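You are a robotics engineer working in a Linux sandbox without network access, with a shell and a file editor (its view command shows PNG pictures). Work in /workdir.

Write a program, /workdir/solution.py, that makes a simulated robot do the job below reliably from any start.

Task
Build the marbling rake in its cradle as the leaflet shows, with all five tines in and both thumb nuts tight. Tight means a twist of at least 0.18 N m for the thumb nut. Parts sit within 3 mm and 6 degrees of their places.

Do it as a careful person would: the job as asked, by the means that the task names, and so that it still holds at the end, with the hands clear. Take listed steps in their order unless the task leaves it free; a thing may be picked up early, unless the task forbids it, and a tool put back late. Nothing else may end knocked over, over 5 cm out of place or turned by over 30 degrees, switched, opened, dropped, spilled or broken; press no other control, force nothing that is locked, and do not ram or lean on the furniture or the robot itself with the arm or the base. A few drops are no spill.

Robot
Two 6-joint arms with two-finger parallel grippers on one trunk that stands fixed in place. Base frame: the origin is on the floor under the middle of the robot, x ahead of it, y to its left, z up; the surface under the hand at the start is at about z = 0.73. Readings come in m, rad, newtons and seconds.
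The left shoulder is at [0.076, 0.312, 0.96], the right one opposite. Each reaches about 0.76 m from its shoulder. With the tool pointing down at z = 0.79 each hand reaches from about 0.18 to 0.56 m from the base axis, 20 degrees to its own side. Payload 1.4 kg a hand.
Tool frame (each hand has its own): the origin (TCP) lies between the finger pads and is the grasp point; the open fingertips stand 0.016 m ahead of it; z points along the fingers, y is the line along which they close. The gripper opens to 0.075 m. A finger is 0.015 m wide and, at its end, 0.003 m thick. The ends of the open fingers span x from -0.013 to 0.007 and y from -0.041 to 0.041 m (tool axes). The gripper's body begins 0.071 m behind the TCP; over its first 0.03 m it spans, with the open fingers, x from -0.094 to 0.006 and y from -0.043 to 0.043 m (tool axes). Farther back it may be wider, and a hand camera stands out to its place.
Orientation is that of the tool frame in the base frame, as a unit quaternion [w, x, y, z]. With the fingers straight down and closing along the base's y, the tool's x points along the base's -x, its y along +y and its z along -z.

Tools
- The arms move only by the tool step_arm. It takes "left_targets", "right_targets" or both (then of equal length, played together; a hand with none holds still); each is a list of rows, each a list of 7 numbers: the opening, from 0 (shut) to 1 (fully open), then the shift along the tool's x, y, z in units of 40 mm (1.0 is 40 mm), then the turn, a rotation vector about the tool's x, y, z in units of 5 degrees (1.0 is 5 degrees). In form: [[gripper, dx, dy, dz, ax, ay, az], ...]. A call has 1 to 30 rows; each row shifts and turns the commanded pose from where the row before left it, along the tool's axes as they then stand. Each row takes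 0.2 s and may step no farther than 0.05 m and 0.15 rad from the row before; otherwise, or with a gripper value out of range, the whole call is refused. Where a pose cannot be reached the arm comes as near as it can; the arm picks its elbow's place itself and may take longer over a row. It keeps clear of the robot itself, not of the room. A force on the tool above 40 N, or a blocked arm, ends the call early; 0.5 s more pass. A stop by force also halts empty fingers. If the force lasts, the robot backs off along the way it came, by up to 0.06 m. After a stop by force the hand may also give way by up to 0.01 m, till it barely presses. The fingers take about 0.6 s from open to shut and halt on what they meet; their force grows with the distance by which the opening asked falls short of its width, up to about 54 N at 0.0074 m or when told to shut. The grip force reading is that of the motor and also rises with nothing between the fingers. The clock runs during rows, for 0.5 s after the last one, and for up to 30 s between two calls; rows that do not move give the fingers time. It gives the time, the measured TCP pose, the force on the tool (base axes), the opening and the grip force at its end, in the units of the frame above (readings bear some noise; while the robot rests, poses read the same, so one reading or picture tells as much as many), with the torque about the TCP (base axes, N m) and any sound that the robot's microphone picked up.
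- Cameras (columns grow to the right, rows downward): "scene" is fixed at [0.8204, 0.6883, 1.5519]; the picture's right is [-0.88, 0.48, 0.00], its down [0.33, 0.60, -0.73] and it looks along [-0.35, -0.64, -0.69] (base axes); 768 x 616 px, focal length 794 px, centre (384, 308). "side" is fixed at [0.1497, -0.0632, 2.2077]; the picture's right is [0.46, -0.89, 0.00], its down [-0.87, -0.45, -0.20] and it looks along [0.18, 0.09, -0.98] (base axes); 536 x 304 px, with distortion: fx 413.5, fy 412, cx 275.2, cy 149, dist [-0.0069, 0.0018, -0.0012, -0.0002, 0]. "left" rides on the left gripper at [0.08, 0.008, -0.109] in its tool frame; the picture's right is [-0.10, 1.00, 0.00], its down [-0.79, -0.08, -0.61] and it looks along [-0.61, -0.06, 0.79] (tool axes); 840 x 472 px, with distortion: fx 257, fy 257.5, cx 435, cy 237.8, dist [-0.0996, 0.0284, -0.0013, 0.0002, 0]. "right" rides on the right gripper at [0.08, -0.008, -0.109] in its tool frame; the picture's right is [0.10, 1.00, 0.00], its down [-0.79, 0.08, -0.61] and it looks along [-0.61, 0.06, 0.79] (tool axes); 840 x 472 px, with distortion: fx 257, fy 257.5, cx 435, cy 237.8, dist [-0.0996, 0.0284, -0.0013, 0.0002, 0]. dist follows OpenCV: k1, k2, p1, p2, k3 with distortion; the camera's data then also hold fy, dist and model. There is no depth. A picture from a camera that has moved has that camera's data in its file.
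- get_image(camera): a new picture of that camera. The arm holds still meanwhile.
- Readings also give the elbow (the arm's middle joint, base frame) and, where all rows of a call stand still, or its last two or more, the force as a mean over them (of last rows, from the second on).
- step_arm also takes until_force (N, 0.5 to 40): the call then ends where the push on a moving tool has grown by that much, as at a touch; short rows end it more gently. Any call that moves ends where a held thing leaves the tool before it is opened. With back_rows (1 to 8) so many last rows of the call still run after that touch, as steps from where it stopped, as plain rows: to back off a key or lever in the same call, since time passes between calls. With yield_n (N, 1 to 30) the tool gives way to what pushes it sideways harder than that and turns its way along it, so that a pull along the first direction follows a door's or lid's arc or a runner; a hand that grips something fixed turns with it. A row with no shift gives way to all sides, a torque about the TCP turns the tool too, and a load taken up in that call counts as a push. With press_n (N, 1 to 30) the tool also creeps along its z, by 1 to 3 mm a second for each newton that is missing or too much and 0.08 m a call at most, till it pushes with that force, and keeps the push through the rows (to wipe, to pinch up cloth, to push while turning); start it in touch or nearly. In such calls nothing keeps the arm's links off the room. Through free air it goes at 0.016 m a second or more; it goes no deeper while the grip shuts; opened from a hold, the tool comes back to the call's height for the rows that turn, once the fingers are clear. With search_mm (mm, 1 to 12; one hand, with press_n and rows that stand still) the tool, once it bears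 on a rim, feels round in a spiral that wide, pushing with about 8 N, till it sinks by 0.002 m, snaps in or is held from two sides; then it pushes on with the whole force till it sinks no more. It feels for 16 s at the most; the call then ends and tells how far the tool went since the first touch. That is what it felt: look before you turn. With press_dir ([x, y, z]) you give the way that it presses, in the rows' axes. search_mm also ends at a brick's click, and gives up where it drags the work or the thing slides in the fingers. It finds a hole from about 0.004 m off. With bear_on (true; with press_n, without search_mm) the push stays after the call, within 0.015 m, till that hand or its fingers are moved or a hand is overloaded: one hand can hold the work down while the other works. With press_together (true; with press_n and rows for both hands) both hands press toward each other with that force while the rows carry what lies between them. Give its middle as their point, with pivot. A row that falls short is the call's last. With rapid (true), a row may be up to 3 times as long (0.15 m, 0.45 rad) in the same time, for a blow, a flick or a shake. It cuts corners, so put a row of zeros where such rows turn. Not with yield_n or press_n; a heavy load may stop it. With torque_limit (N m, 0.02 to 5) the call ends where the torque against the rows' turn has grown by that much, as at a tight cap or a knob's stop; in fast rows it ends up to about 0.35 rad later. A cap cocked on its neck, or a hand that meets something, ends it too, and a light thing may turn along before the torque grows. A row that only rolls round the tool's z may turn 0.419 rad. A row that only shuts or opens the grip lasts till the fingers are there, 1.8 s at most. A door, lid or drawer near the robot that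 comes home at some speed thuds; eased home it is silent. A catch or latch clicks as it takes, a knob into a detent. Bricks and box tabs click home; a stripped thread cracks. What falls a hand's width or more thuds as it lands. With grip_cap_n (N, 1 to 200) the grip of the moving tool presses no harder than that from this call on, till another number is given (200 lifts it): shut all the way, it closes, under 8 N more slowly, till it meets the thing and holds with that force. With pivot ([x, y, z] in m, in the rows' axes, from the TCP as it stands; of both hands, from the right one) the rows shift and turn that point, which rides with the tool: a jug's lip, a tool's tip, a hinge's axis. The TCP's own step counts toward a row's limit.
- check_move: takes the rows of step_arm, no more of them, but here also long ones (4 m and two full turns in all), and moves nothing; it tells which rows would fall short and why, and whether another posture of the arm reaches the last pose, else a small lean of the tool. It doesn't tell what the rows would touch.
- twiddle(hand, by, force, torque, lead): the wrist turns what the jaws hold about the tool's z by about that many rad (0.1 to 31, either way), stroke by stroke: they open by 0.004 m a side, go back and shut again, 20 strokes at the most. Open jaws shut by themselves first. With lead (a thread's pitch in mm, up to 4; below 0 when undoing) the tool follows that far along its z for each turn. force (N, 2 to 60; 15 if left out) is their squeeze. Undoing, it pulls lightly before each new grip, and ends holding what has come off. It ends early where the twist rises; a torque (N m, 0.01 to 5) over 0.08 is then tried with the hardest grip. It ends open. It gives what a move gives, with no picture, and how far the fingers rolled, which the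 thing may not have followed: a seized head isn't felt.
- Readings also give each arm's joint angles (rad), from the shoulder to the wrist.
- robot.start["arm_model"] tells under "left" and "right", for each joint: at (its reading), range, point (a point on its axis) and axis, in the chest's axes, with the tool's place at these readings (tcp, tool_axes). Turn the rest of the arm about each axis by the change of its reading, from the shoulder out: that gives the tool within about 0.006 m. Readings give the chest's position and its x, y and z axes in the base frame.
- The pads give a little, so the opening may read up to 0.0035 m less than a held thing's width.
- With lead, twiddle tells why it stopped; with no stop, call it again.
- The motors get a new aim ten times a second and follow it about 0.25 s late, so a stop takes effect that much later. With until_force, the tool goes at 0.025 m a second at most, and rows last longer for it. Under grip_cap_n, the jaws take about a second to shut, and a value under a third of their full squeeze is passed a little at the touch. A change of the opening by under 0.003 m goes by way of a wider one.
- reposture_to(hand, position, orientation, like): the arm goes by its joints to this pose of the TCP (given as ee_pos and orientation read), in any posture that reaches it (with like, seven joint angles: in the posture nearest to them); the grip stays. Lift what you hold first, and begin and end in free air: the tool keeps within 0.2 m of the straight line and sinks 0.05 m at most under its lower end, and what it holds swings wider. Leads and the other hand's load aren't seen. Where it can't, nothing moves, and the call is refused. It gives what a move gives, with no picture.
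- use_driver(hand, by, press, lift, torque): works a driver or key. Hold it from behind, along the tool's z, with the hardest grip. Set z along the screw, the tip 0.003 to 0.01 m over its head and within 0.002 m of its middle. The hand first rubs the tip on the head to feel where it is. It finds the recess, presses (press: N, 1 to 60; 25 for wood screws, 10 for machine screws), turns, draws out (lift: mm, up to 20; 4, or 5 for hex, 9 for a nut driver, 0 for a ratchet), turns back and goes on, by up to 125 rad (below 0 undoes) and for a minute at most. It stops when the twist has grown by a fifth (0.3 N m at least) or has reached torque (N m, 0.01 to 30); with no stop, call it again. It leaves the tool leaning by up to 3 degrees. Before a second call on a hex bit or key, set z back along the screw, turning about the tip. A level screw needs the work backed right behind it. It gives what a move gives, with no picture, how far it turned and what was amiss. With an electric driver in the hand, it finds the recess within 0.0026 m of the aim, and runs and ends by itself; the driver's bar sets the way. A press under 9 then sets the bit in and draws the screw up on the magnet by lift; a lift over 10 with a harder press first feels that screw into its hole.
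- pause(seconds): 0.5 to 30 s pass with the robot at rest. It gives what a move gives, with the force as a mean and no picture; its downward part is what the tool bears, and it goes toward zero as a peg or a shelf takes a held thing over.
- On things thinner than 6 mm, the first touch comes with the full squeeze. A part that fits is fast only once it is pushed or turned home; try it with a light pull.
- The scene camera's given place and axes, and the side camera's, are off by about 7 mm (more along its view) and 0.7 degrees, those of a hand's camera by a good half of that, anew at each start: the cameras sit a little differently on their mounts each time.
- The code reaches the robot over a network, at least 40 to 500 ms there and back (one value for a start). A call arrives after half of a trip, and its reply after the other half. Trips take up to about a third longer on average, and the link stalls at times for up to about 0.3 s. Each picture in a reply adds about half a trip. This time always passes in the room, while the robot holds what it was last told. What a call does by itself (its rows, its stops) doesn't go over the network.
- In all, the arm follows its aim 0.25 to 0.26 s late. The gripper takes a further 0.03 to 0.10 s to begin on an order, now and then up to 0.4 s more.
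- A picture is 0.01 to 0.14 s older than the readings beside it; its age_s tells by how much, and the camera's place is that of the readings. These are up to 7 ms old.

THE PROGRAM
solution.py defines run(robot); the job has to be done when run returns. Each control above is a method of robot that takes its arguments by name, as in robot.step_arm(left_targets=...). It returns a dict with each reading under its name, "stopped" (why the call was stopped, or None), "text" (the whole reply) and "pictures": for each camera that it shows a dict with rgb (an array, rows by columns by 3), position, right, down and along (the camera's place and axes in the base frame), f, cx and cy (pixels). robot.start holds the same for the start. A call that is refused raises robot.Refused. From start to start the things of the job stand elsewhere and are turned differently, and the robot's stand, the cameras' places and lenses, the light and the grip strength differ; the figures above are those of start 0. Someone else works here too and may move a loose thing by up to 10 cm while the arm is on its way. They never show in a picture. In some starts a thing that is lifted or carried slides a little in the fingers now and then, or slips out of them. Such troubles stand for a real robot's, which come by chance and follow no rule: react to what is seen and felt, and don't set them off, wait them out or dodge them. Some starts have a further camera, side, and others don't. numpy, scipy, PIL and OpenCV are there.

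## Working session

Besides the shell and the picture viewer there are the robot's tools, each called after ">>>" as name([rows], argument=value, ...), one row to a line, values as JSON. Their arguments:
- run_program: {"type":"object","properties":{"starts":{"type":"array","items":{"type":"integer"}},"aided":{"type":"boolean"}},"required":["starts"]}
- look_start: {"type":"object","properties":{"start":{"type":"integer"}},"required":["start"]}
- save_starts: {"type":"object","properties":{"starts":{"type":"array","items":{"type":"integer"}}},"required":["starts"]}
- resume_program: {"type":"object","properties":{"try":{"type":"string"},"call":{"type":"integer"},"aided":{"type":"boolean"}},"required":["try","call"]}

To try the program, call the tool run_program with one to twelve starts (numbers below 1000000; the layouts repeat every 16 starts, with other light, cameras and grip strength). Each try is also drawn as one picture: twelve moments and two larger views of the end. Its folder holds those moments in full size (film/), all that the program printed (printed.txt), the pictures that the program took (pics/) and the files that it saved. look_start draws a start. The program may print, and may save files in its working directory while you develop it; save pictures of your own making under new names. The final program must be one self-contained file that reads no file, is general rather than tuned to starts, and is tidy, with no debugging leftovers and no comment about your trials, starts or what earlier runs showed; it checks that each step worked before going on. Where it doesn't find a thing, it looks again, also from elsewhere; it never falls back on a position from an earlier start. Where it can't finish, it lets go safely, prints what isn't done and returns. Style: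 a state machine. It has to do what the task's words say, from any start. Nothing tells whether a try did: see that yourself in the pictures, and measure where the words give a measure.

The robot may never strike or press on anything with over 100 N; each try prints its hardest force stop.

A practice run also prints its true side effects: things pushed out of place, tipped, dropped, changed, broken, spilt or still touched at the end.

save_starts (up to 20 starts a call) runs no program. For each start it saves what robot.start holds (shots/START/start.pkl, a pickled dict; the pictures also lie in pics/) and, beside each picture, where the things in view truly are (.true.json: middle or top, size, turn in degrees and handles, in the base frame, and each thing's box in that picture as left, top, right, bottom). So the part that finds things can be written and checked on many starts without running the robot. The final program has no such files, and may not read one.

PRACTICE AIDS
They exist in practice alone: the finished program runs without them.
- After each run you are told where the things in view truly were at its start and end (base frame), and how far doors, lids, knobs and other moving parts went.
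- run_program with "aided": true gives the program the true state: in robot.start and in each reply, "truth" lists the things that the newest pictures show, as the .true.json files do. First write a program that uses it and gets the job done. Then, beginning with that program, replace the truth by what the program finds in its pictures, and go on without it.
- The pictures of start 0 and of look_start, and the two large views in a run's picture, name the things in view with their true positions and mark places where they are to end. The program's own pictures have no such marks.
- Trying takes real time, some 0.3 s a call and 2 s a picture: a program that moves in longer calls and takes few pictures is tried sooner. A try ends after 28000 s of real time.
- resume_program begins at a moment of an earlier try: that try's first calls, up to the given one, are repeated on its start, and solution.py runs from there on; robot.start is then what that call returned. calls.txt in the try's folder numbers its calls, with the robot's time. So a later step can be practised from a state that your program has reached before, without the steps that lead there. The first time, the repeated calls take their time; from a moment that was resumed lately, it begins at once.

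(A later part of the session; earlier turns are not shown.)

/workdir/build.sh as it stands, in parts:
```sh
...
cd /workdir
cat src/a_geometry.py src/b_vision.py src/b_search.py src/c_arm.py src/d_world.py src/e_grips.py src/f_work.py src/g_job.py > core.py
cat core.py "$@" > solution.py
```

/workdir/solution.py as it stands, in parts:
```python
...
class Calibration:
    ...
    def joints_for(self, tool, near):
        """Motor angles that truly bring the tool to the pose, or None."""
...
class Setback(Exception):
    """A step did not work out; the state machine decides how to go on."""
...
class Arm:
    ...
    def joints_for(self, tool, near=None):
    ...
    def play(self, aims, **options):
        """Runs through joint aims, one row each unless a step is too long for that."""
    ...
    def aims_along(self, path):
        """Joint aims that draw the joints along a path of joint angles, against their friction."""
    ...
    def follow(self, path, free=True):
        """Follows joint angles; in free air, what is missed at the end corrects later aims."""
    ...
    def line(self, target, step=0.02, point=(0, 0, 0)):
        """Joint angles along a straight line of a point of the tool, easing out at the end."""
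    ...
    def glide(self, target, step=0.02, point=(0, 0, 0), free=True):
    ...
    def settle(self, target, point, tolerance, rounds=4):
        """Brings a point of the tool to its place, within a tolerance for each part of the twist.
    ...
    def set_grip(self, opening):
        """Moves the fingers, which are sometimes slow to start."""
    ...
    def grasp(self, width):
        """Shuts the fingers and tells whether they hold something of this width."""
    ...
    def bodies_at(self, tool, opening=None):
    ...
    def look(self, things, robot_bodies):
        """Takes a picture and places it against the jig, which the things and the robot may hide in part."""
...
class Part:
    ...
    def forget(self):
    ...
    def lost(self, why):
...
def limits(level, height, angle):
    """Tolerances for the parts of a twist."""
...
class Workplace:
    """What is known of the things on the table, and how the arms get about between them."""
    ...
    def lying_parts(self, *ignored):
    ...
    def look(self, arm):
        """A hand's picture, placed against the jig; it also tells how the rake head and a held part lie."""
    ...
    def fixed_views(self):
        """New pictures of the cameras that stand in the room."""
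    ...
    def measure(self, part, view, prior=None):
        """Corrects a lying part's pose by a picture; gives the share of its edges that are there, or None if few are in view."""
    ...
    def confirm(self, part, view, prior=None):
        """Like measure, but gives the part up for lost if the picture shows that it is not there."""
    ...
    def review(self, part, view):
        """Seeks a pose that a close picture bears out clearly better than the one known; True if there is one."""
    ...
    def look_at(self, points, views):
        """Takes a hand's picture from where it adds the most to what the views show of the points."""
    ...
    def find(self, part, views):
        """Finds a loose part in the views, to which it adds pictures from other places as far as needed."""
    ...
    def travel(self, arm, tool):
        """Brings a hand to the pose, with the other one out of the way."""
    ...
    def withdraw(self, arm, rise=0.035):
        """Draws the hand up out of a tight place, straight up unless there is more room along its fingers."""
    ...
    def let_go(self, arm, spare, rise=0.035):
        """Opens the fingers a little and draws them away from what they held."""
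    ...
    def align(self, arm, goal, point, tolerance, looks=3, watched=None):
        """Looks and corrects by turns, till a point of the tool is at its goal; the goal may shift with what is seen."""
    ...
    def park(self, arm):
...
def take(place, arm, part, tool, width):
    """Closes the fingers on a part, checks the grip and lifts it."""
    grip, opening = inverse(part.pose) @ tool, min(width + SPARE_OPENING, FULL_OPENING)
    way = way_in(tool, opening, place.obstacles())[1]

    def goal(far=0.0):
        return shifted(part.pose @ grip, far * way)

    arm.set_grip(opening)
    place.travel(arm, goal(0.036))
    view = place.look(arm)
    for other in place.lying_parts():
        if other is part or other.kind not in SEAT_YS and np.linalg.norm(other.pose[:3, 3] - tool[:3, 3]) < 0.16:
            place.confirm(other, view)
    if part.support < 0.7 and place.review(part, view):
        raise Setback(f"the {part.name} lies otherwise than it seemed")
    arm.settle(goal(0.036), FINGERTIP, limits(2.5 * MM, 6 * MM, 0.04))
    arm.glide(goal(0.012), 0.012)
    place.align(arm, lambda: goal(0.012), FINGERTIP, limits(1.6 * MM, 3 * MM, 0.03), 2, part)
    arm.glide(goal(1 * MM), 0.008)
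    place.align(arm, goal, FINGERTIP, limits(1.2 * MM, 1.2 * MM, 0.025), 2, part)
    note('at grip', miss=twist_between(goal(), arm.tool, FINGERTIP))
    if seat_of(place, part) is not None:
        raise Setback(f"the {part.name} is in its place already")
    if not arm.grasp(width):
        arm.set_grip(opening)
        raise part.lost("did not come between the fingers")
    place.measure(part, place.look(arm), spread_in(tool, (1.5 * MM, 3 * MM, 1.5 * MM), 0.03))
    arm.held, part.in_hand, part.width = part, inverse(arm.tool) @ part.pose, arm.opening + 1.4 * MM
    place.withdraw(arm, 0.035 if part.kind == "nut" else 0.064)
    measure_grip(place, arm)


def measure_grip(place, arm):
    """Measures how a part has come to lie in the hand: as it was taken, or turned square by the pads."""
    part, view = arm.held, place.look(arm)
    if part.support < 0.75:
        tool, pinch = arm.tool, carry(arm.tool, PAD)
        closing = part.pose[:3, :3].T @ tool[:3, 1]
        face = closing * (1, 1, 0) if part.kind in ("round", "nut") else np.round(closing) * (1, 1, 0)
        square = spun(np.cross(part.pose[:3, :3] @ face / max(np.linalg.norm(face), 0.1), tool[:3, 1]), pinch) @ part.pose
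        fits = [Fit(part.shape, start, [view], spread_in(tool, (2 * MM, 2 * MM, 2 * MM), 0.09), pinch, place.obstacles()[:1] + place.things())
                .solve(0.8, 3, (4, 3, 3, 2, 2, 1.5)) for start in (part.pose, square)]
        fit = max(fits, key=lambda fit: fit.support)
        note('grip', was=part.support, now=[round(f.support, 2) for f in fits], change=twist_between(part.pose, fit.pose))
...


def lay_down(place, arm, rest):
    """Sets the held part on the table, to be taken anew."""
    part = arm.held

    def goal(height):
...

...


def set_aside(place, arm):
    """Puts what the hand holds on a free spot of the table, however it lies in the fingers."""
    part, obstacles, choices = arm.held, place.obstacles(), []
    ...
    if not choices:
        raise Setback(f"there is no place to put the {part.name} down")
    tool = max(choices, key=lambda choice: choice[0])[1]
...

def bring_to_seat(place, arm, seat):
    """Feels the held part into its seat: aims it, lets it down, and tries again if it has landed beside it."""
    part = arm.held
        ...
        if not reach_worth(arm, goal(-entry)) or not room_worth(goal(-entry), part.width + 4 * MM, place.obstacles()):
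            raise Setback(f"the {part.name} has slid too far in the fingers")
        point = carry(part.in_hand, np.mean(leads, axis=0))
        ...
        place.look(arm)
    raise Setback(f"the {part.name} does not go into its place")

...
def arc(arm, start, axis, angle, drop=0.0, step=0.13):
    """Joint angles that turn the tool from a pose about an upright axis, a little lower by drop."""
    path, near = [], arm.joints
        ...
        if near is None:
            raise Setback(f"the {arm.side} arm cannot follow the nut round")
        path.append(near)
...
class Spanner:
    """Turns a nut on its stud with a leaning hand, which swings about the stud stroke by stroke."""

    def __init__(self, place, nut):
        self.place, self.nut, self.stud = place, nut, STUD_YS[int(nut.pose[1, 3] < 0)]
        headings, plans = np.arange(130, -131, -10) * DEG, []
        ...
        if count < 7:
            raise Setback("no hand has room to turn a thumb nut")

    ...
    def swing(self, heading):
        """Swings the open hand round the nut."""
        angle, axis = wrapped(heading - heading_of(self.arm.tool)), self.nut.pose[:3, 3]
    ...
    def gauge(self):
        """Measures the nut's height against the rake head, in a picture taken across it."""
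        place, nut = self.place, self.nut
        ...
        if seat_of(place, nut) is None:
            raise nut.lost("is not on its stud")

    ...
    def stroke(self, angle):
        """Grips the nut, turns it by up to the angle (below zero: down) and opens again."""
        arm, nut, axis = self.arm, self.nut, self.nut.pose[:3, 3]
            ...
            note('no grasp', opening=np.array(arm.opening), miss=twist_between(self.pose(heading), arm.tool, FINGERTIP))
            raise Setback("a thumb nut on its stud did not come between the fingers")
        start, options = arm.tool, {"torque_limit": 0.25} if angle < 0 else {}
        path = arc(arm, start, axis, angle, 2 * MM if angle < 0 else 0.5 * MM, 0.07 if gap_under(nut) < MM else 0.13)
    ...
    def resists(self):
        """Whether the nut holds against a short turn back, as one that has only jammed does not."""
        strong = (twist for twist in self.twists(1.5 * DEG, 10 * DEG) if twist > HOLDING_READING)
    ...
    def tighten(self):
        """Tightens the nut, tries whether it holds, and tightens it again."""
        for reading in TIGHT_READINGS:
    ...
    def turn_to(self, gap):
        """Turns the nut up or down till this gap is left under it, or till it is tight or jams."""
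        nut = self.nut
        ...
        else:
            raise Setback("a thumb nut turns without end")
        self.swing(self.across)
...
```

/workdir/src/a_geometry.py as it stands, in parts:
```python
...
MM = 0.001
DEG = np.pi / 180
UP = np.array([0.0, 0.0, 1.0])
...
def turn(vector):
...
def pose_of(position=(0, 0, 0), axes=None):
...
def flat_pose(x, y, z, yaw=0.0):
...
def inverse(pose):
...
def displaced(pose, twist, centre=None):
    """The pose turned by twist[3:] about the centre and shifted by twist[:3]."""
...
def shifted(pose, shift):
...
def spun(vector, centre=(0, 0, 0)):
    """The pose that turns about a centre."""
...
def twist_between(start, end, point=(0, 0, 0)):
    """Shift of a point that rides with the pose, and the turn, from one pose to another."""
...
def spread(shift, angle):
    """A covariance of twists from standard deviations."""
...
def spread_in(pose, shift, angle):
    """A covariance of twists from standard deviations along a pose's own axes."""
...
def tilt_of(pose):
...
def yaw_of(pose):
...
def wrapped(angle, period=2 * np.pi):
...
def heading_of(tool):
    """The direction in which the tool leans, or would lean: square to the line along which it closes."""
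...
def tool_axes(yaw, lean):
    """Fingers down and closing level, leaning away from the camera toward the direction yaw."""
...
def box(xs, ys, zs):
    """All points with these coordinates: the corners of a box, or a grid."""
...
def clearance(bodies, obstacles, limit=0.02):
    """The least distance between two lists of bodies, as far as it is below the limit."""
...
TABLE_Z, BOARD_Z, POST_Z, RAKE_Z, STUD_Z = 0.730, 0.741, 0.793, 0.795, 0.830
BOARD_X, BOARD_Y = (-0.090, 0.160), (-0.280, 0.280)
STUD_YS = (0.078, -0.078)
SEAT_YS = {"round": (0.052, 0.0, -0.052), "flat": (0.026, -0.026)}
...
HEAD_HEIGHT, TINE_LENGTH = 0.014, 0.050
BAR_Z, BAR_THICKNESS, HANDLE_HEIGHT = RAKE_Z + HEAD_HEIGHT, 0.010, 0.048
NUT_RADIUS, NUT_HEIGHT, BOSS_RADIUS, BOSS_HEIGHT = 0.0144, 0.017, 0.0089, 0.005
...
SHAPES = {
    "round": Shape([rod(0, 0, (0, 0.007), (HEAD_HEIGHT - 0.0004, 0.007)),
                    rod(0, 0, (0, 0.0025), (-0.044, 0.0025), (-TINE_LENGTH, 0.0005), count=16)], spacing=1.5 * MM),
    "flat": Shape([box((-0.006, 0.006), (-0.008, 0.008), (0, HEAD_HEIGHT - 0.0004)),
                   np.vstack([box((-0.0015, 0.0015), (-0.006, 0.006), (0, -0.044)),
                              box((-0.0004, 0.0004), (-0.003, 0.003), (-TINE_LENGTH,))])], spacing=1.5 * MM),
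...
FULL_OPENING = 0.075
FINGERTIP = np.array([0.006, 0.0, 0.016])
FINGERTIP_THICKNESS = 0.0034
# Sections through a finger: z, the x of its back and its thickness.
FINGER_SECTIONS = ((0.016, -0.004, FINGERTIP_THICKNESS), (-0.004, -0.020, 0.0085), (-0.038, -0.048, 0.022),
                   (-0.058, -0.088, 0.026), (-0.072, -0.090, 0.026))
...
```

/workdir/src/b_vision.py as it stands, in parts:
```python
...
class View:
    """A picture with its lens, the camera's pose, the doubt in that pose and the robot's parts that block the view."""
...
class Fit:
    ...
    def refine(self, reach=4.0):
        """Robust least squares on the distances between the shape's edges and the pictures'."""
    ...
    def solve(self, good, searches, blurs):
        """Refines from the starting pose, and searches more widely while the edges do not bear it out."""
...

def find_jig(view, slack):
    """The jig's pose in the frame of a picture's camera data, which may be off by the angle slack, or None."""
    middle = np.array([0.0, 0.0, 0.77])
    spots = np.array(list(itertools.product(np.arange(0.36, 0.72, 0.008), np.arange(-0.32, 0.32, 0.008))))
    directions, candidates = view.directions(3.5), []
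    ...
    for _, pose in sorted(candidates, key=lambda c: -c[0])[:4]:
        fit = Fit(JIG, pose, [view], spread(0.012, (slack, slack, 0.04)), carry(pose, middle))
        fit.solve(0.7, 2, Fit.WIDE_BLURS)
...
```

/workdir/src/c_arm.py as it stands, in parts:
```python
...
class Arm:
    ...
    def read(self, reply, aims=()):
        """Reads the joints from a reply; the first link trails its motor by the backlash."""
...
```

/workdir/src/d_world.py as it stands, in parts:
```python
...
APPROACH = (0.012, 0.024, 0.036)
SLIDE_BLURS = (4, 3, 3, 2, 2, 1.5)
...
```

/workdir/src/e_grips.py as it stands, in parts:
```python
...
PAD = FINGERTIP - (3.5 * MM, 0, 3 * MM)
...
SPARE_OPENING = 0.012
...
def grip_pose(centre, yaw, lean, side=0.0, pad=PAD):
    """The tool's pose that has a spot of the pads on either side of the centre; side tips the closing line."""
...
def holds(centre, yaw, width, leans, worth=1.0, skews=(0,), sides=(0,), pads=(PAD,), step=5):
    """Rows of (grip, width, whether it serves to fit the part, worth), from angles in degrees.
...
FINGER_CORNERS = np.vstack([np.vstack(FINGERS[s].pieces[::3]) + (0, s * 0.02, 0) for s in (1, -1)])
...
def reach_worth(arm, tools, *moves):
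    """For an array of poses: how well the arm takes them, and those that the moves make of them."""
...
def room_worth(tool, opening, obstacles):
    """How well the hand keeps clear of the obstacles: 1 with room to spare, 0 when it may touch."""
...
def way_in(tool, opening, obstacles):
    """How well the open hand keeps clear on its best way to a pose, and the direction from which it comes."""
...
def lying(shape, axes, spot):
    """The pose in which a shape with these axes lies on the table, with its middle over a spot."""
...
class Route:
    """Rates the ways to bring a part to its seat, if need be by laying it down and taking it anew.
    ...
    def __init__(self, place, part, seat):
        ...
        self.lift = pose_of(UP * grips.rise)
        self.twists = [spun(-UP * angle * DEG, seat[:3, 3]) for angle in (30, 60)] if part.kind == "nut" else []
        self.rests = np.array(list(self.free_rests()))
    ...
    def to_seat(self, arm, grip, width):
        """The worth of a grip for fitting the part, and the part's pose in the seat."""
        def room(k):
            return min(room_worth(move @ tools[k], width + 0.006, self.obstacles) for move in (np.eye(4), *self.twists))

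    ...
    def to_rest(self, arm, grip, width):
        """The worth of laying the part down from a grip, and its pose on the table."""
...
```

```bash
cd /workdir && sed -i 's/self\.twists = \[spun/self.spins = [spun/; s/\*self\.twists/*self.spins/g' src/e_grips.py && cat > src/f_work.py <<'EOF'


# ---------------------------------------------------------------- taking, laying down and fitting

NUT_ENTRY = 3.2 * MM
SEATS = {"round": [flat_pose(0, y, RAKE_Z) for y in SEAT_YS["round"]],
         "flat": [flat_pose(0, y, RAKE_Z) for y in SEAT_YS["flat"]],
         "handle": [flat_pose(0, 0, BAR_Z)],
         "nut": [flat_pose(0, y, STUD_Z - NUT_ENTRY) for y in STUD_YS]}
# The points of a part that meet the rake first, how far it then still has to go, and how well it must be aimed.
LEADS = {"round": ([(0, 0, -TINE_LENGTH)], TINE_LENGTH, limits(0.8 * MM, 1.8 * MM, 0.025)),
         "flat": ([(0, 0, -TINE_LENGTH)], TINE_LENGTH, limits(0.8 * MM, 1.8 * MM, 0.025)),
         "handle": ([(0, y, 0) for y in STUD_YS], STUD_Z - BAR_Z, limits(0.6 * MM, 1.5 * MM, (0.01, 0.025, 0.005))),
         "nut": ([(0, 0, 0)], NUT_ENTRY, limits(0.6 * MM, 1.5 * MM, 0.025))}
# A picture tells distance least well, so the aim is varied along the line of sight from one try to the next (mm).
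TINE_AIMS = (0.6, 1.4, 0.0, 2.2, 0.6, -1.0, 1.4, 0.0)
STUD_AIMS = (0.0, 0.0, 0.6, 0.0, 1.2, -0.6, 0.6, 0.0)


def seat_of(place, part):
    """The number of the seat in which a part is, or None; a nut that may be on a stud counts, lest it be pulled at."""
    if part.pose is None:
        return None
    pose = inverse(place.rake) @ part.pose
    for number, seat in enumerate(SEATS[part.kind]):
        x, y, z = pose[:3, 3] - seat[:3, 3]
        if part.kind == "nut":
            seated = np.hypot(x, y) < 9 * MM and -0.016 < z < 2.5 * MM and tilt_of(pose) < 0.5
        else:
            square = part.kind == "round" or abs(wrapped(yaw_of(pose), np.pi)) < 0.1
            seated = np.hypot(x, y) < 2.5 * MM and abs(z) < 2.5 * MM and tilt_of(pose) < 0.1 and square
        if seated:
            return number
    return None


def pick_up(place, arm, part, tool, width):
    """Closes the fingers on a part, checks the grip and lifts it."""
    grip, opening = inverse(part.pose) @ tool, min(width + SPARE_OPENING, FULL_OPENING)
    _, way = way_in(tool, opening, place.obstacles())
    near, _, far = APPROACH

    def goal(distance=0.0):
        return shifted(part.pose @ grip, distance * way)

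    arm.set_grip(opening)
    place.travel(arm, goal(far))
    view = place.look(arm)
    for other in place.lying_parts():
        if other is part or other.kind not in SEAT_YS and np.linalg.norm(other.pose[:3, 3] - tool[:3, 3]) < 0.16:
            place.confirm(other, view)
    if part.support < 0.7 and place.review(part, view):
        raise Setback(f"the {part.name} lies otherwise than it seemed")
    arm.settle(goal(far), FINGERTIP, limits(2.5 * MM, 6 * MM, 0.04))
    arm.glide(goal(near), 0.012)
    place.align(arm, lambda: goal(near), FINGERTIP, limits(1.6 * MM, 3 * MM, 0.03), 2, part)
    arm.glide(goal(MM), 0.008)
    place.align(arm, goal, FINGERTIP, limits(1.2 * MM, 1.2 * MM, 0.025), 2, part)
    if seat_of(place, part) is not None:
        raise Setback(f"the {part.name} is in its place already")
    if not arm.grasp(width):
        arm.set_grip(opening)
        raise part.lost("did not come between the fingers")
    place.measure(part, place.look(arm), spread_in(tool, (1.5 * MM, 3 * MM, 1.5 * MM), 0.03))
    arm.held, part.in_hand, part.width = part, inverse(arm.tool) @ part.pose, arm.opening + PAD_GIVE
    place.withdraw(arm, 0.035 if part.kind == "nut" else 0.064)
    measure_grip(place, arm)


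def measure_grip(place, arm):
    """Measures how a part has come to lie in the hand: as it was taken, or turned square by the pads."""
    part, view = arm.held, place.look(arm)
    if part.support >= 0.75:
        return
    tool, pinch = arm.tool, carry(arm.tool, PAD)
    closing = part.pose[:3, :3].T @ tool[:3, 1]
    face = (closing if part.kind in ("round", "nut") else np.round(closing)) * (1, 1, 0)
    face = part.pose[:3, :3] @ face / max(np.linalg.norm(face), 0.1)
    square = spun(np.cross(face, tool[:3, 1]), pinch) @ part.pose
    fit = max((place.fit(part, view, spread(2 * MM, 0.09), pinch, start).solve(0.8, 3, SLIDE_BLURS)
               for start in (part.pose, square)), key=lambda fit: fit.support)
    if fit.support > part.support + 0.1:
        part.pose, part.in_hand, part.support = fit.pose, inverse(tool) @ fit.pose, fit.support


def put_down(place, arm, rest):
    """Sets the held part on the table, to be taken anew."""
    part = arm.held

    def goal(height):
        return shifted(rest, height * UP) @ inverse(part.in_hand)

    place.travel(arm, goal(0.03))
    place.look(arm)
    arm.glide(goal(7 * MM), 0.01)
    place.align(arm, lambda: goal(6 * MM), part.in_hand[:3, 3], limits(5 * MM, 3 * MM, 0.03), 2)
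    arm.glide(goal(-4 * MM), 0.004, free=False)
    place.look(arm)
    place.let_go(arm, SPARE_OPENING)
    part.pose = lying(part.shape, rest[:3, :3], carry(part.pose, (part.shape.low + part.shape.high) / 2)[:2])
    part.stays_reachable, part.tried_grips = True, []
    part.laid_at.append(rest[:2, 3])
    place.confirm(part, place.look(arm))


def set_aside(place, arm):
    """Puts what the hand holds on a free spot of the table, however it lies in the fingers."""
    part, obstacles, choices = arm.held, place.obstacles(), []
    corners = carry(part.in_hand, np.vstack(part.shape.pieces))
    for spot, yaw, lean in itertools.product(place.spots, range(-90, 91, 30), range(-15, 61, 15)):
        axes = tool_axes(yaw * DEG, lean * DEG)
        lowest = (corners @ axes[2]).min()
        height = TABLE_Z - min(lowest, (FINGER_CORNERS @ axes[2]).min() - 3 * MM)
        tool = pose_of((*spot, height), axes)
        if reach_worth(arm, tool, pose_of(0.05 * UP)) > 0.5:
            room = clearance(arm.bodies_at(shifted(tool, 0.025 * UP)), obstacles)
            choices.append((room - (height + lowest - TABLE_Z) - 0.003 * abs(yaw * DEG), tool))
    if not choices:
        raise Setback(f"there is no place to put the {part.name} down")
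    _, tool = max(choices, key=lambda choice: choice[0])
    place.travel(arm, shifted(tool, 0.05 * UP))
    with contextlib.suppress(Interrupted):
        arm.play(arm.aims_along(arm.line(tool, 0.005)), until_force=15)
    part.forget()
    place.let_go(arm, 2 * SPARE_OPENING)


def bring_to_seat(place, arm, seat):
    """Feels the held part into its seat: aims it, lets it down, and tries again if it has landed beside it."""
    part = arm.held
    leads, entry, tolerance = LEADS[part.kind]
    ahead = turn(UP * heading_of(seat @ inverse(part.in_hand))) @ (1, 0, 0)
    sight = part.in_hand[:3, 3] - arm.calibration.mount[:3, 3]
    sight /= np.linalg.norm(sight)
    aims = TINE_AIMS if part.kind in SEAT_YS else STUD_AIMS
    short, farther = aims[0], MM if part.kind == "nut" else 0.0

    def in_hand():
        return shifted(part.in_hand, farther * sight)

    def goal(height):
        return place.rake @ shifted(seat, (entry + height) * UP - short * MM * ahead) @ inverse(in_hand())

    def heights():
        return (carry(arm.tool @ in_hand(), leads) - carry(place.rake @ seat, leads))[:, 2] - entry

    def let_down(height, step):
        arm.glide(goal(height), step, carry(part.in_hand, np.mean(leads, axis=0)), free=False)
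        place.look(arm)
        return heights()

    place.travel(arm, goal(0.016))
    place.look(arm)
    for short in aims:
        if not reach_worth(arm, goal(-entry)) or not room_worth(goal(-entry), part.width + 4 * MM, place.obstacles()):
            raise Setback(f"the {part.name} has slid too far in the fingers")
        point = carry(part.in_hand, np.mean(leads, axis=0))
        arm.glide(goal(4.5 * MM), 0.006, point)
        place.align(arm, lambda: goal(3.3 * MM), point, tolerance, 3 if part.kind in SEAT_YS else 4)
        if let_down(-7 * MM, 0.003).min() < -1.6 * MM:
            if part.kind == "nut":
                return
            if let_down(-0.015, 0.004).max() < -6 * MM:
                let_down(-entry - 2.5 * MM, 0.007)
                return
        if part.kind == "nut":
            # The height at which a nut lands on the stud tells its distance from the camera better than a picture.
            farther = np.clip(farther + 0.8 * heights()[0] / max(-arm.tool[2, :3] @ sight, 0.35), -MM, 4.5 * MM)
        arm.glide(shifted(arm.tool, (0.009 - heights().min()) * UP), 0.006, free=False)
        place.look(arm)
    raise Setback(f"the {part.name} does not go into its place")


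# ---------------------------------------------------------------- turning the nuts

PITCH = 1.25 * MM
NUT_OPENING = 0.038
# Torque readings include the joints' friction, so they have to be well above the 0.18 N m that makes a nut tight.
TIGHT_READINGS, HOLDING_READING = (0.6, 0.8), 0.33


def arc(arm, start, axis, angle, drop=0.0, step=0.13):
    """Joint angles that turn the tool from a pose about an upright axis, a little lower by drop."""
    path, near = [], arm.joints
    for share in np.linspace(0, 1, int(abs(angle) / step) + 2)[1:]:
        near = arm.joints_for(displaced(start, np.r_[0, 0, -drop, UP * angle * share], axis), near)
        if near is None:
            raise Setback(f"the {arm.side} arm cannot follow the nut round")
        path.append(near)
    return path


def gap_under(nut):
    return nut.pose[2, 3] - nut.floor


class Spanner:
    """Turns a nut on its stud with a leaning hand, which swings about the stud stroke by stroke.

    A stroke down runs from the heading first through the angle sweep; across is the heading for measuring.
    """

    def __init__(self, place, nut):
        self.place, self.nut, self.stud = place, nut, STUD_YS[int(nut.pose[1, 3] < 0)]
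        headings, plans = np.arange(130, -131, -10) * DEG, []
        centre, obstacles = np.array([0, self.stud, BAR_Z + 0.020]), place.obstacles(nut)
        for lean in np.arange(20, 51, 5) * DEG:
            tools = np.array([grip_pose(centre, heading, lean) for heading in headings])
            room = np.array([room_worth(tool, NUT_OPENING, obstacles) > 0.6 for tool in tools])
            for arm in place.arms:
                good = room & (reach_worth(arm, tools, pose_of(0.035 * UP)) > 0.8)
                for number, first in enumerate(headings):
                    count = np.argmin(np.r_[good[number:number + 14], False])
                    middle = first - 5 * DEG * (count - 1)
                    plans.append((count - abs(lean - 30 * DEG) * 8 - abs(middle) * 0.5, count, arm, lean, first))
        _, count, self.arm, self.lean, self.first = max(plans, key=lambda plan: plan[0])
        if count < 7:
            raise Setback("no hand has room to turn a thumb nut")
        self.sweep = (count - 3) * 10 * DEG
        self.across = np.clip(0, self.first - self.sweep, self.first)

    def pose(self, heading, rise=0.0):
        return grip_pose(carry(self.nut.pose, (0, 0, 0.0115 + rise)), heading, self.lean)

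    def swing(self, heading):
        """Swings the open hand round the nut."""
        angle, axis = wrapped(heading - heading_of(self.arm.tool)), self.nut.pose[:3, 3]
        self.arm.follow(arc(self.arm, spun(-angle * UP, axis) @ self.pose(heading), axis, angle))

    def gauge(self):
        """Measures the nut's height against the rake head, in a picture taken across it."""
        place, nut = self.place, self.nut
        view = place.look(self.arm)
        nut.pose = place.rake @ flat_pose(0, self.stud, nut.pose[2, 3])
        fit = place.fit(nut, view, spread((0.05 * MM, 0.05 * MM, MM), 0.002)).refine(3)
        if fit.support > 0.55:
            nut.pose = shifted(nut.pose, fit.twist[2] * (0.6 if abs(fit.twist[2]) < 0.3 * MM else 1) * UP)
        else:
            place.confirm(nut, view, spread((0.5 * MM, 0.5 * MM, 2 * MM), 0.003))
        if seat_of(place, nut) is None:
            raise nut.lost("is not on its stud")

    def come(self):
        """Brings the open fingers round the nut."""
        self.arm.set_grip(NUT_OPENING)
        self.place.travel(self.arm, self.pose(self.across, 0.025))
        self.gauge()
        self.arm.settle(self.pose(self.across, 0.025), FINGERTIP, limits(1.8 * MM, 4 * MM, 0.03), 2)
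        self.arm.glide(self.pose(self.across), 0.008)
        self.gauge()

    def stroke(self, angle):
        """Grips the nut, turns it by up to the angle (below zero: down) and opens again."""
        arm, nut, axis = self.arm, self.nut, self.nut.pose[:3, 3]
        heading = self.first - max(angle, 0)
        self.swing(heading)
        arm.settle(self.pose(heading), FINGERTIP, limits(1.5 * MM, 1.5 * MM, 0.03), 2)
        if not arm.grasp(2 * NUT_RADIUS):
            raise Setback("a thumb nut on its stud did not come between the fingers")
        start, options = arm.tool, {"torque_limit": 0.25} if angle < 0 else {}
        path = arc(arm, start, axis, angle, 2 * MM if angle < 0 else 0.5 * MM, 0.07 if gap_under(nut) < MM else 0.13)
        try:
            arm.play(arm.aims_along(path), **options)
        except Interrupted:
            if "torque" not in (arm.reply["stopped"] or ""):
                raise
            self.tighten()
        nut.pose = shifted(nut.pose, PITCH * twist_between(start, arm.tool)[5] / (2 * np.pi) * UP)
        arm.set_grip(NUT_OPENING)

    def torques(self, step, span):
        """Turns the gripped nut step by step through the span, and gives the torque against each step."""
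        arm, start = self.arm, self.arm.tool
        for angle in np.sign(step) * np.arange(abs(step), span, abs(step)):
            arm.play(arm.aims_along(arc(arm, start, self.nut.pose[:3, 3], angle, MM)[-1:] * 2))
            yield -np.sign(step) * arm.reply[arm.side + "_torque"][2]

    def cinch(self, reading):
        """Turns on till the torque has risen to the reading; False if the hand's swing comes to its end first."""
        span = wrapped(heading_of(self.arm.tool) - self.first + self.sweep + 15 * DEG)
        return any(torque > reading for torque in self.torques(-3 * DEG, span))

    def resists(self):
        """Whether the nut holds against a short turn back, as one that has only jammed does not."""
        strong = (torque for torque in self.torques(1.5 * DEG, 10 * DEG) if torque > HOLDING_READING)
        return len(list(itertools.islice(strong, 2))) == 2

    def tighten(self):
        """Tightens the nut, tries whether it holds, and tightens it again."""
        for reading in TIGHT_READINGS:
            if not self.cinch(reading):
                return
            if self.resists():
                self.nut.tight = self.cinch(TIGHT_READINGS[0])
                return
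        self.nut.jammed = self.cinch(TIGHT_READINGS[0])

    def turn_to(self, gap):
        """Turns the nut up or down till this gap is left under it, or till it is tight or jams."""
        nut = self.nut
        self.come()
        way = np.sign(gap - gap_under(nut))
        for count in range(int(14 * 2 * np.pi / self.sweep)):
            angle = min(self.sweep, way * (gap - gap_under(nut)) / PITCH * 2 * np.pi)
            if angle < 0.15 or nut.tight or nut.jammed:
                break
            self.stroke(way * angle)
            if count % 4 == 3 or count % 2 and 0.6 * MM < gap_under(nut) < 2 * MM:
                self.swing(self.across)
                self.gauge()
        else:
            raise Setback("a thumb nut turns without end")
        self.swing(self.across)
        self.place.withdraw(self.arm, 0.025)
EOF
cat > src/g_job.py <<'EOF'


# ---------------------------------------------------------------- the state machine

class State(enum.Enum):
    FIND_JIG = enum.auto()
    CALIBRATE = enum.auto()
    SEEK = enum.auto()
    CHOOSE = enum.auto()
    TAKE = enum.auto()
    CARRY = enum.auto()
    LAY_DOWN = enum.auto()
    FIT = enum.auto()
    SCREW = enum.auto()
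    SLACKEN = enum.auto()
    INSPECT = enum.auto()
    RECOVER = enum.auto()
    FINISH = enum.auto()


class Job:
    """Each state is a method that does one step, checks it and names the next state; a setback leads to RECOVER."""

    ORDER = ("round", "flat", "handle", "nut")
    FIXED_CAMERAS = ("scene", "side")
    MOST_SETBACKS, MOST_STEPS, MOST_INSPECTIONS = 20, 250, 3
    WAITING_GAP, NUT_LEAD = 0.4 * MM, 0.12 * MM

    def __init__(self, robot):
        self.robot, self.place, self.views = robot, None, []
        self.failures = (Setback, robot.Refused, ValueError, cv2.error)
        self.setbacks = self.retries = self.inspections = 0
        self.part = self.route = self.pick = self.target = None
        self.to_table = False

    def run(self):
        state = State.FIND_JIG
        for _ in range(self.MOST_STEPS):
            try:
                state = getattr(self, state.name.lower())()
            except self.failures as failure:
                print(f"Setback: {failure}")
                self.setbacks += 1
                state = State.RECOVER if self.setbacks < self.MOST_SETBACKS else State.FINISH
            if state is State.FINISH:
                break
        self.finish()

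    # ---- what is done and what is next

    def parts_of(self, *kinds):
        return [part for part in self.place.parts if part.kind in kinds]

    def is_seated(self, part):
        return seat_of(self.place, part) is not None

    def open_steps(self):
        """(part, seat) for the leaflet's first step that is not done; a step that is built over counts as done."""
        for number, kind in enumerate(self.ORDER):
            loose = [part for part in self.parts_of(kind) if not self.is_seated(part)]
            if loose and not any(map(self.is_seated, self.parts_of(*self.ORDER[max(number + 1, 2):]))):
                taken = [seat_of(self.place, part) for part in self.parts_of(kind)]
                free = [seat for k, seat in enumerate(SEATS[kind]) if k not in taken]
                return list(zip(sorted(loose, key=lambda part: -part.pose[1, 3]), free))
        return []

    def nut_to_move(self):
        """The route and pick for a nut that is better moved now than once the rake is built up, or None."""
        place = self.place
        built = [(SHAPES[kind], seat) for kind in self.ORDER[:3] for seat in SEATS[kind]]
        for nut in self.parts_of("nut"):
            if not nut.stays_reachable and not self.is_seated(nut):
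                route = Route(place, nut, SEATS["nut"][int(nut.pose[1, 3] < 0)])
                later = route.pick(place.obstacles(*place.parts) + built)
                nut.stays_reachable = later.worth > 0.3
                if not nut.stays_reachable and (now := route.pick(place.obstacles(nut))).worth > 1.3 * later.worth:
                    return route, now
        return None

    def faults(self):
        """What is not done."""
        if self.place is None:
            return ["nothing is built"]
        return ([f"a {part.name} is not in its place" for part in self.place.parts if not self.is_seated(part)]
                + ["a thumb nut is not tight" for nut in self.parts_of("nut") if not nut.tight])

    # ---- the states

    def find_jig(self):
        """Finds the jig with the cameras in the room or, failing that, with those on the hands."""
        for names, slack in ((self.FIXED_CAMERAS, 0.015), (self.FIXED_CAMERAS, 0.03), (("left", "right"), 0.06)):
            views = {name: View(self.robot.get_image(camera=name)["pictures"][name])
                     for name in names if name in self.robot.start["pictures"]}
            jigs = {name: jig for name, view in views.items() if (jig := locate_jig(view, slack)) is not None}
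            if jigs:
                x, y, yaw = np.mean([(*carry(jig, JIG_MIDDLE)[:2], yaw_of(jig)) for jig in jigs.values()], axis=0)
                cameras = {name: inverse(jigs[name]) @ views[name].pose for name in self.FIXED_CAMERAS if name in jigs}
                self.place = Workplace(self.robot, flat_pose(x, y, 0, yaw), cameras)
                return State.CALIBRATE
        raise Setback("the cradle is nowhere to be seen")

    def calibrate(self):
        """Places both arms against the jig; the pictures also serve to find the loose parts."""
        self.views = self.views or self.place.fixed_views()
        for arm in self.place.arms:
            if not arm.calibrated:
                self.views += self.place.calibrate(arm)
        return State.SEEK

    def seek(self):
        """Finds every part whose place is not known."""
        missing = [part for part in self.place.parts if part.pose is None]
        if missing and not self.views:
            for arm in self.place.arms:
                self.place.park(arm)
            self.views = self.place.fixed_views()
        views, self.views = self.views, []
        for part in missing:
            self.place.find(part, views)
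        return State.CHOOSE

    def choose(self):
        """Picks the next part and the grip for it, in the leaflet's order."""
        steps = self.open_steps()
        if not steps:
            return State.SCREW
        early = None if steps[0][0].kind == "nut" else self.nut_to_move()
        self.to_table, choices = bool(early), [early] if early else []
        for part, seat in [] if early else steps:
            route = Route(self.place, part, seat)
            choices.append((route, route.pick(self.place.obstacles(part))))
            if choices[-1][1].worth >= 0.5:
                break
        self.route, self.pick = max(choices, key=lambda choice: choice[1].worth)
        self.part = self.route.part
        if not self.pick.worth:
            raise self.part.lost("lies where no hand can take it")
        return State.TAKE

    def take(self):
        """Takes the chosen part with the chosen grip."""
        pick, grips = self.pick, self.route.grips
        self.retries = 0
        self.to_table |= not grips.fitting[pick.number]
        self.part.tried_grips.append(pick.tool)
        pick_up(self.place, pick.arm, self.part, pick.tool, grips.widths[pick.number])
        return State.CARRY

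    def carry(self):
        """Decides from how the part lies in the hand whether it can go to its seat or has to be taken anew."""
        hold = self.pick.arm, inverse(self.part.in_hand), self.part.width
        seat_worth, seat = (0.0, None) if self.to_table else self.route.to_seat(*hold)
        rest_worth, rest = self.route.to_rest(*hold)
        if seat_worth > 0.6 * rest_worth:
            self.target = seat
            return State.FIT
        if not rest_worth:
            raise Setback(f"the {self.part.name} can be neither fitted nor laid down as it is held")
        self.target = rest
        return State.LAY_DOWN

    def lay_down(self):
        """Lays the part where it is easier to take."""
        put_down(self.place, self.pick.arm, self.target)
        return State.CHOOSE

    def fit(self):
        """Puts the part in its seat (a nut with a first turn), lets go and checks that it stays there."""
        place, arm, part = self.place, self.pick.arm, self.part
        bring_to_seat(place, arm, self.target)
        if part.kind == "nut":
            arm.follow(arc(arm, arm.tool, (place.rake @ self.target)[:3, 3], -60 * DEG, 4 * MM), free=False)
        place.let_go(arm, 6.5 * MM if part.kind in SEAT_YS else 0.011)
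        part.pose = place.rake @ self.target
        view = place.look(arm)
        rocking = (0.015, 0.015, 0.004) if part.kind == "handle" else 0.004
        place.confirm(part, view, spread((0.4 * MM, 0.4 * MM, 1.5 * MM), rocking))
        if not self.is_seated(part):
            raise part.lost("has not gone home")
        tines = self.parts_of(*SEAT_YS)
        if part in tines and all(map(self.is_seated, tines)):
            # The handle bar will hide the tines, so they are all checked now.
            for tine in tines:
                place.confirm(tine, view)
        return State.CHOOSE

    def screw(self):
        """Lets the nuts down by turns: one that ran far ahead would lever the bar up and jam the other."""
        nut, other = sorted(self.parts_of("nut"), key=lambda nut: (nut.tight or nut.jammed, -gap_under(nut)))
        if nut.tight or nut.jammed:
            return State.INSPECT if nut.tight and other.tight else State.SLACKEN
        if other.tight or other.jammed:
            gap = -np.inf
        elif gap_under(other) > 2 * self.WAITING_GAP:
            gap = self.WAITING_GAP
        else:
            gap = min(gap_under(other), self.WAITING_GAP) - self.NUT_LEAD
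        Spanner(self.place, nut).turn_to(gap)
        return State.SCREW

    def slacken(self):
        """Backs both nuts off the bar, so that the one that jammed can go first."""
        for nut in sorted(self.parts_of("nut"), key=lambda nut: nut.jammed):
            nut.floor -= self.NUT_LEAD * nut.jammed
            nut.tight = nut.jammed = False
            Spanner(self.place, nut).turn_to(max(gap_under(nut), 0) + 0.9 * MM)
        raise Setback("a thumb nut jammed without getting tight")

    def inspect(self):
        """Looks at the finished rake from two places, and checks that the bar and the nuts are down."""
        place, views = self.place, []
        points = box((-0.018,), np.linspace(-0.09, 0.09, 7), (RAKE_Z + 0.007, BAR_Z + 0.02))
        for _ in range(2):
            view = place.look_at(points, views)
            if view and view.placed:
                views.append(view)
        for part in self.parts_of("handle", "nut"):
            supports = [place.measure(part, view, spread(0.7 * MM, 0.005)) for view in views]
            if max((support for support in supports if support is not None), default=1) < 0.4:
                part.forget()
            elif part.kind == "nut" and gap_under(part) > 2 * MM:
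                part.tight, part.jammed = False, True
        self.inspections += 1
        return State.SEEK if self.faults() and self.inspections < self.MOST_INSPECTIONS else State.FINISH

    def recover(self):
        """Frees the hands; a part that is still held is tried again or put aside, and one that is gone is sought."""
        place = self.place
        if place is None:
            return State.FIND_JIG
        for arm in place.arms:
            part = arm.held
            if part:
                arm.set_grip(0)
                if arm.opening < MM:
                    part.forget()
                elif not self.is_seated(part):
                    place.withdraw(arm)
                    place.look(arm)
                    self.retries += 1
                    if arm.holds(part.width) and self.retries < 3:
                        return State.CARRY
                    set_aside(place, arm)
                    continue
            if arm.grip == 0 or carry(arm.tool, FINGERTIP)[2] < BAR_Z + HANDLE_HEIGHT:
                place.let_go(arm, 0.008 if arm.grip == 0 else 0, 0.05)
        return State.SEEK if all(arm.calibrated for arm in place.arms) else State.CALIBRATE

    def finish(self):
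        """Lets go safely, takes the hands away and tells what is not done."""
        for arm in self.place.arms if self.place else ():
            try:
                if arm.held and not self.is_seated(arm.held):
                    self.place.withdraw(arm)
                    set_aside(self.place, arm)
                elif arm.grip == 0:
                    self.place.let_go(arm, 0.008)
                self.place.park(arm)
            except self.failures as failure:
                print(f"The {arm.side} hand is not clear: {failure}")
        faults = self.faults()
        print("Not done: " + "; ".join(faults) if faults else "The rake is built and both thumb nuts are tight.")


def run(robot):
    Job(robot).run()
EOF
python - <<'EOF'
def edit(name, *pairs):
    p='/workdir/src/'+name; s=open(p).read()
    for a,b in pairs:
        assert s.count(a)==1,(name,s.count(a),a)
        s=s.replace(a,b)
    open(p,'w').write(s)
edit('b_vision.py',('def find_jig(','def locate_jig('),('    middle = np.array([0.0, 0.0, 0.77])\n',''),('carry(pose, middle)','carry(pose, JIG_MIDDLE)'))
edit('a_geometry.py',('STUD_YS = (0.078','JIG_MIDDLE = (0.0, 0.0, 0.77)\nSTUD_YS = (0.078'),('FINGERTIP_THICKNESS = 0.0034\n','FINGERTIP_THICKNESS = 0.0034\nPAD_GIVE = 1.4 * MM\n'))
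for n in ['a_geometry','b_vision','b_search','c_arm','d_world','e_grips','f_work','g_job']:
    p=f'/workdir/src/{n}.py'; s=open(p).read().strip('\n')+'\n'
    open(p,'w').write(s if n=='a_geometry' else '\n\n'+s)
EOF
./build.sh; awk 'length>120{print FILENAME":"FNR": "$0}' solution.py; wc solution.py; python -c "import solution"; grep -n "note\|truth\|print(" solution.py; grep -n -B3 '^# ------' solution.py | head -80
```

```text
  2221  13326 111880 solution.py
1997:                print(f"Setback: {failure}")
2215:                print(f"The {arm.side} hand is not clear: {failure}")
2217:        print("Not done: " + "; ".join(faults) if faults else "The rake is built and both thumb nuts are tight.")
24-UP = np.array([0.0, 0.0, 1.0])
25-
26-
27:# ---------------------------------------------------------------- poses
--
126-    return turn(UP * yaw) @ turn([0, -lean, 0]) @ np.diag([-1.0, 1.0, -1.0])
127-
128-
129:# ---------------------------------------------------------------- shapes
--
228-    return limit
229-
230-
231:# ---------------------------------------------------------------- the jig and the parts
--
278-}
279-
280-
281:# ---------------------------------------------------------------- the hand, in the tool's frame
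--
307-    return [(FINGERS[s], tool @ pose_of((0, s * opening / 2, 0))) for s in (1, -1)] + [(PALM, tool)]
308-
309-
310:# ---------------------------------------------------------------- pictures
--
580-    return (np.array([tip.mean(), rows.min() - 0.5]) + 0.5) / zoom - 0.5 + [left, top]
581-
582-
583:# ---------------------------------------------------------------- finding loose parts
--
743-        return max(fits, key=lambda fit: fit.support * fit.count ** 0.3)
744-
745-
746:# ---------------------------------------------------------------- the arms
--
1140-        return view
1141-
1142-
1143:# ---------------------------------------------------------------- the workplace
--
1442-            arm.settle(goal(), point, tolerance)
1443-
1444-
1445:# ---------------------------------------------------------------- choosing grips
--
1641-        return Pick(worth, arms[index[0]], index[2], tools[index[1:]]) if index else Pick(0.0)
1642-
1643-
1644:# ---------------------------------------------------------------- taking, laying down and fitting
--
1812-    raise Setback(f"the {part.name} does not go into its place")
1813-
1814-
1815:# ---------------------------------------------------------------- turning the nuts
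--
1955-        self.place.withdraw(self.arm, 0.025)
1956-
1957-
1958:# ---------------------------------------------------------------- the state machine
```

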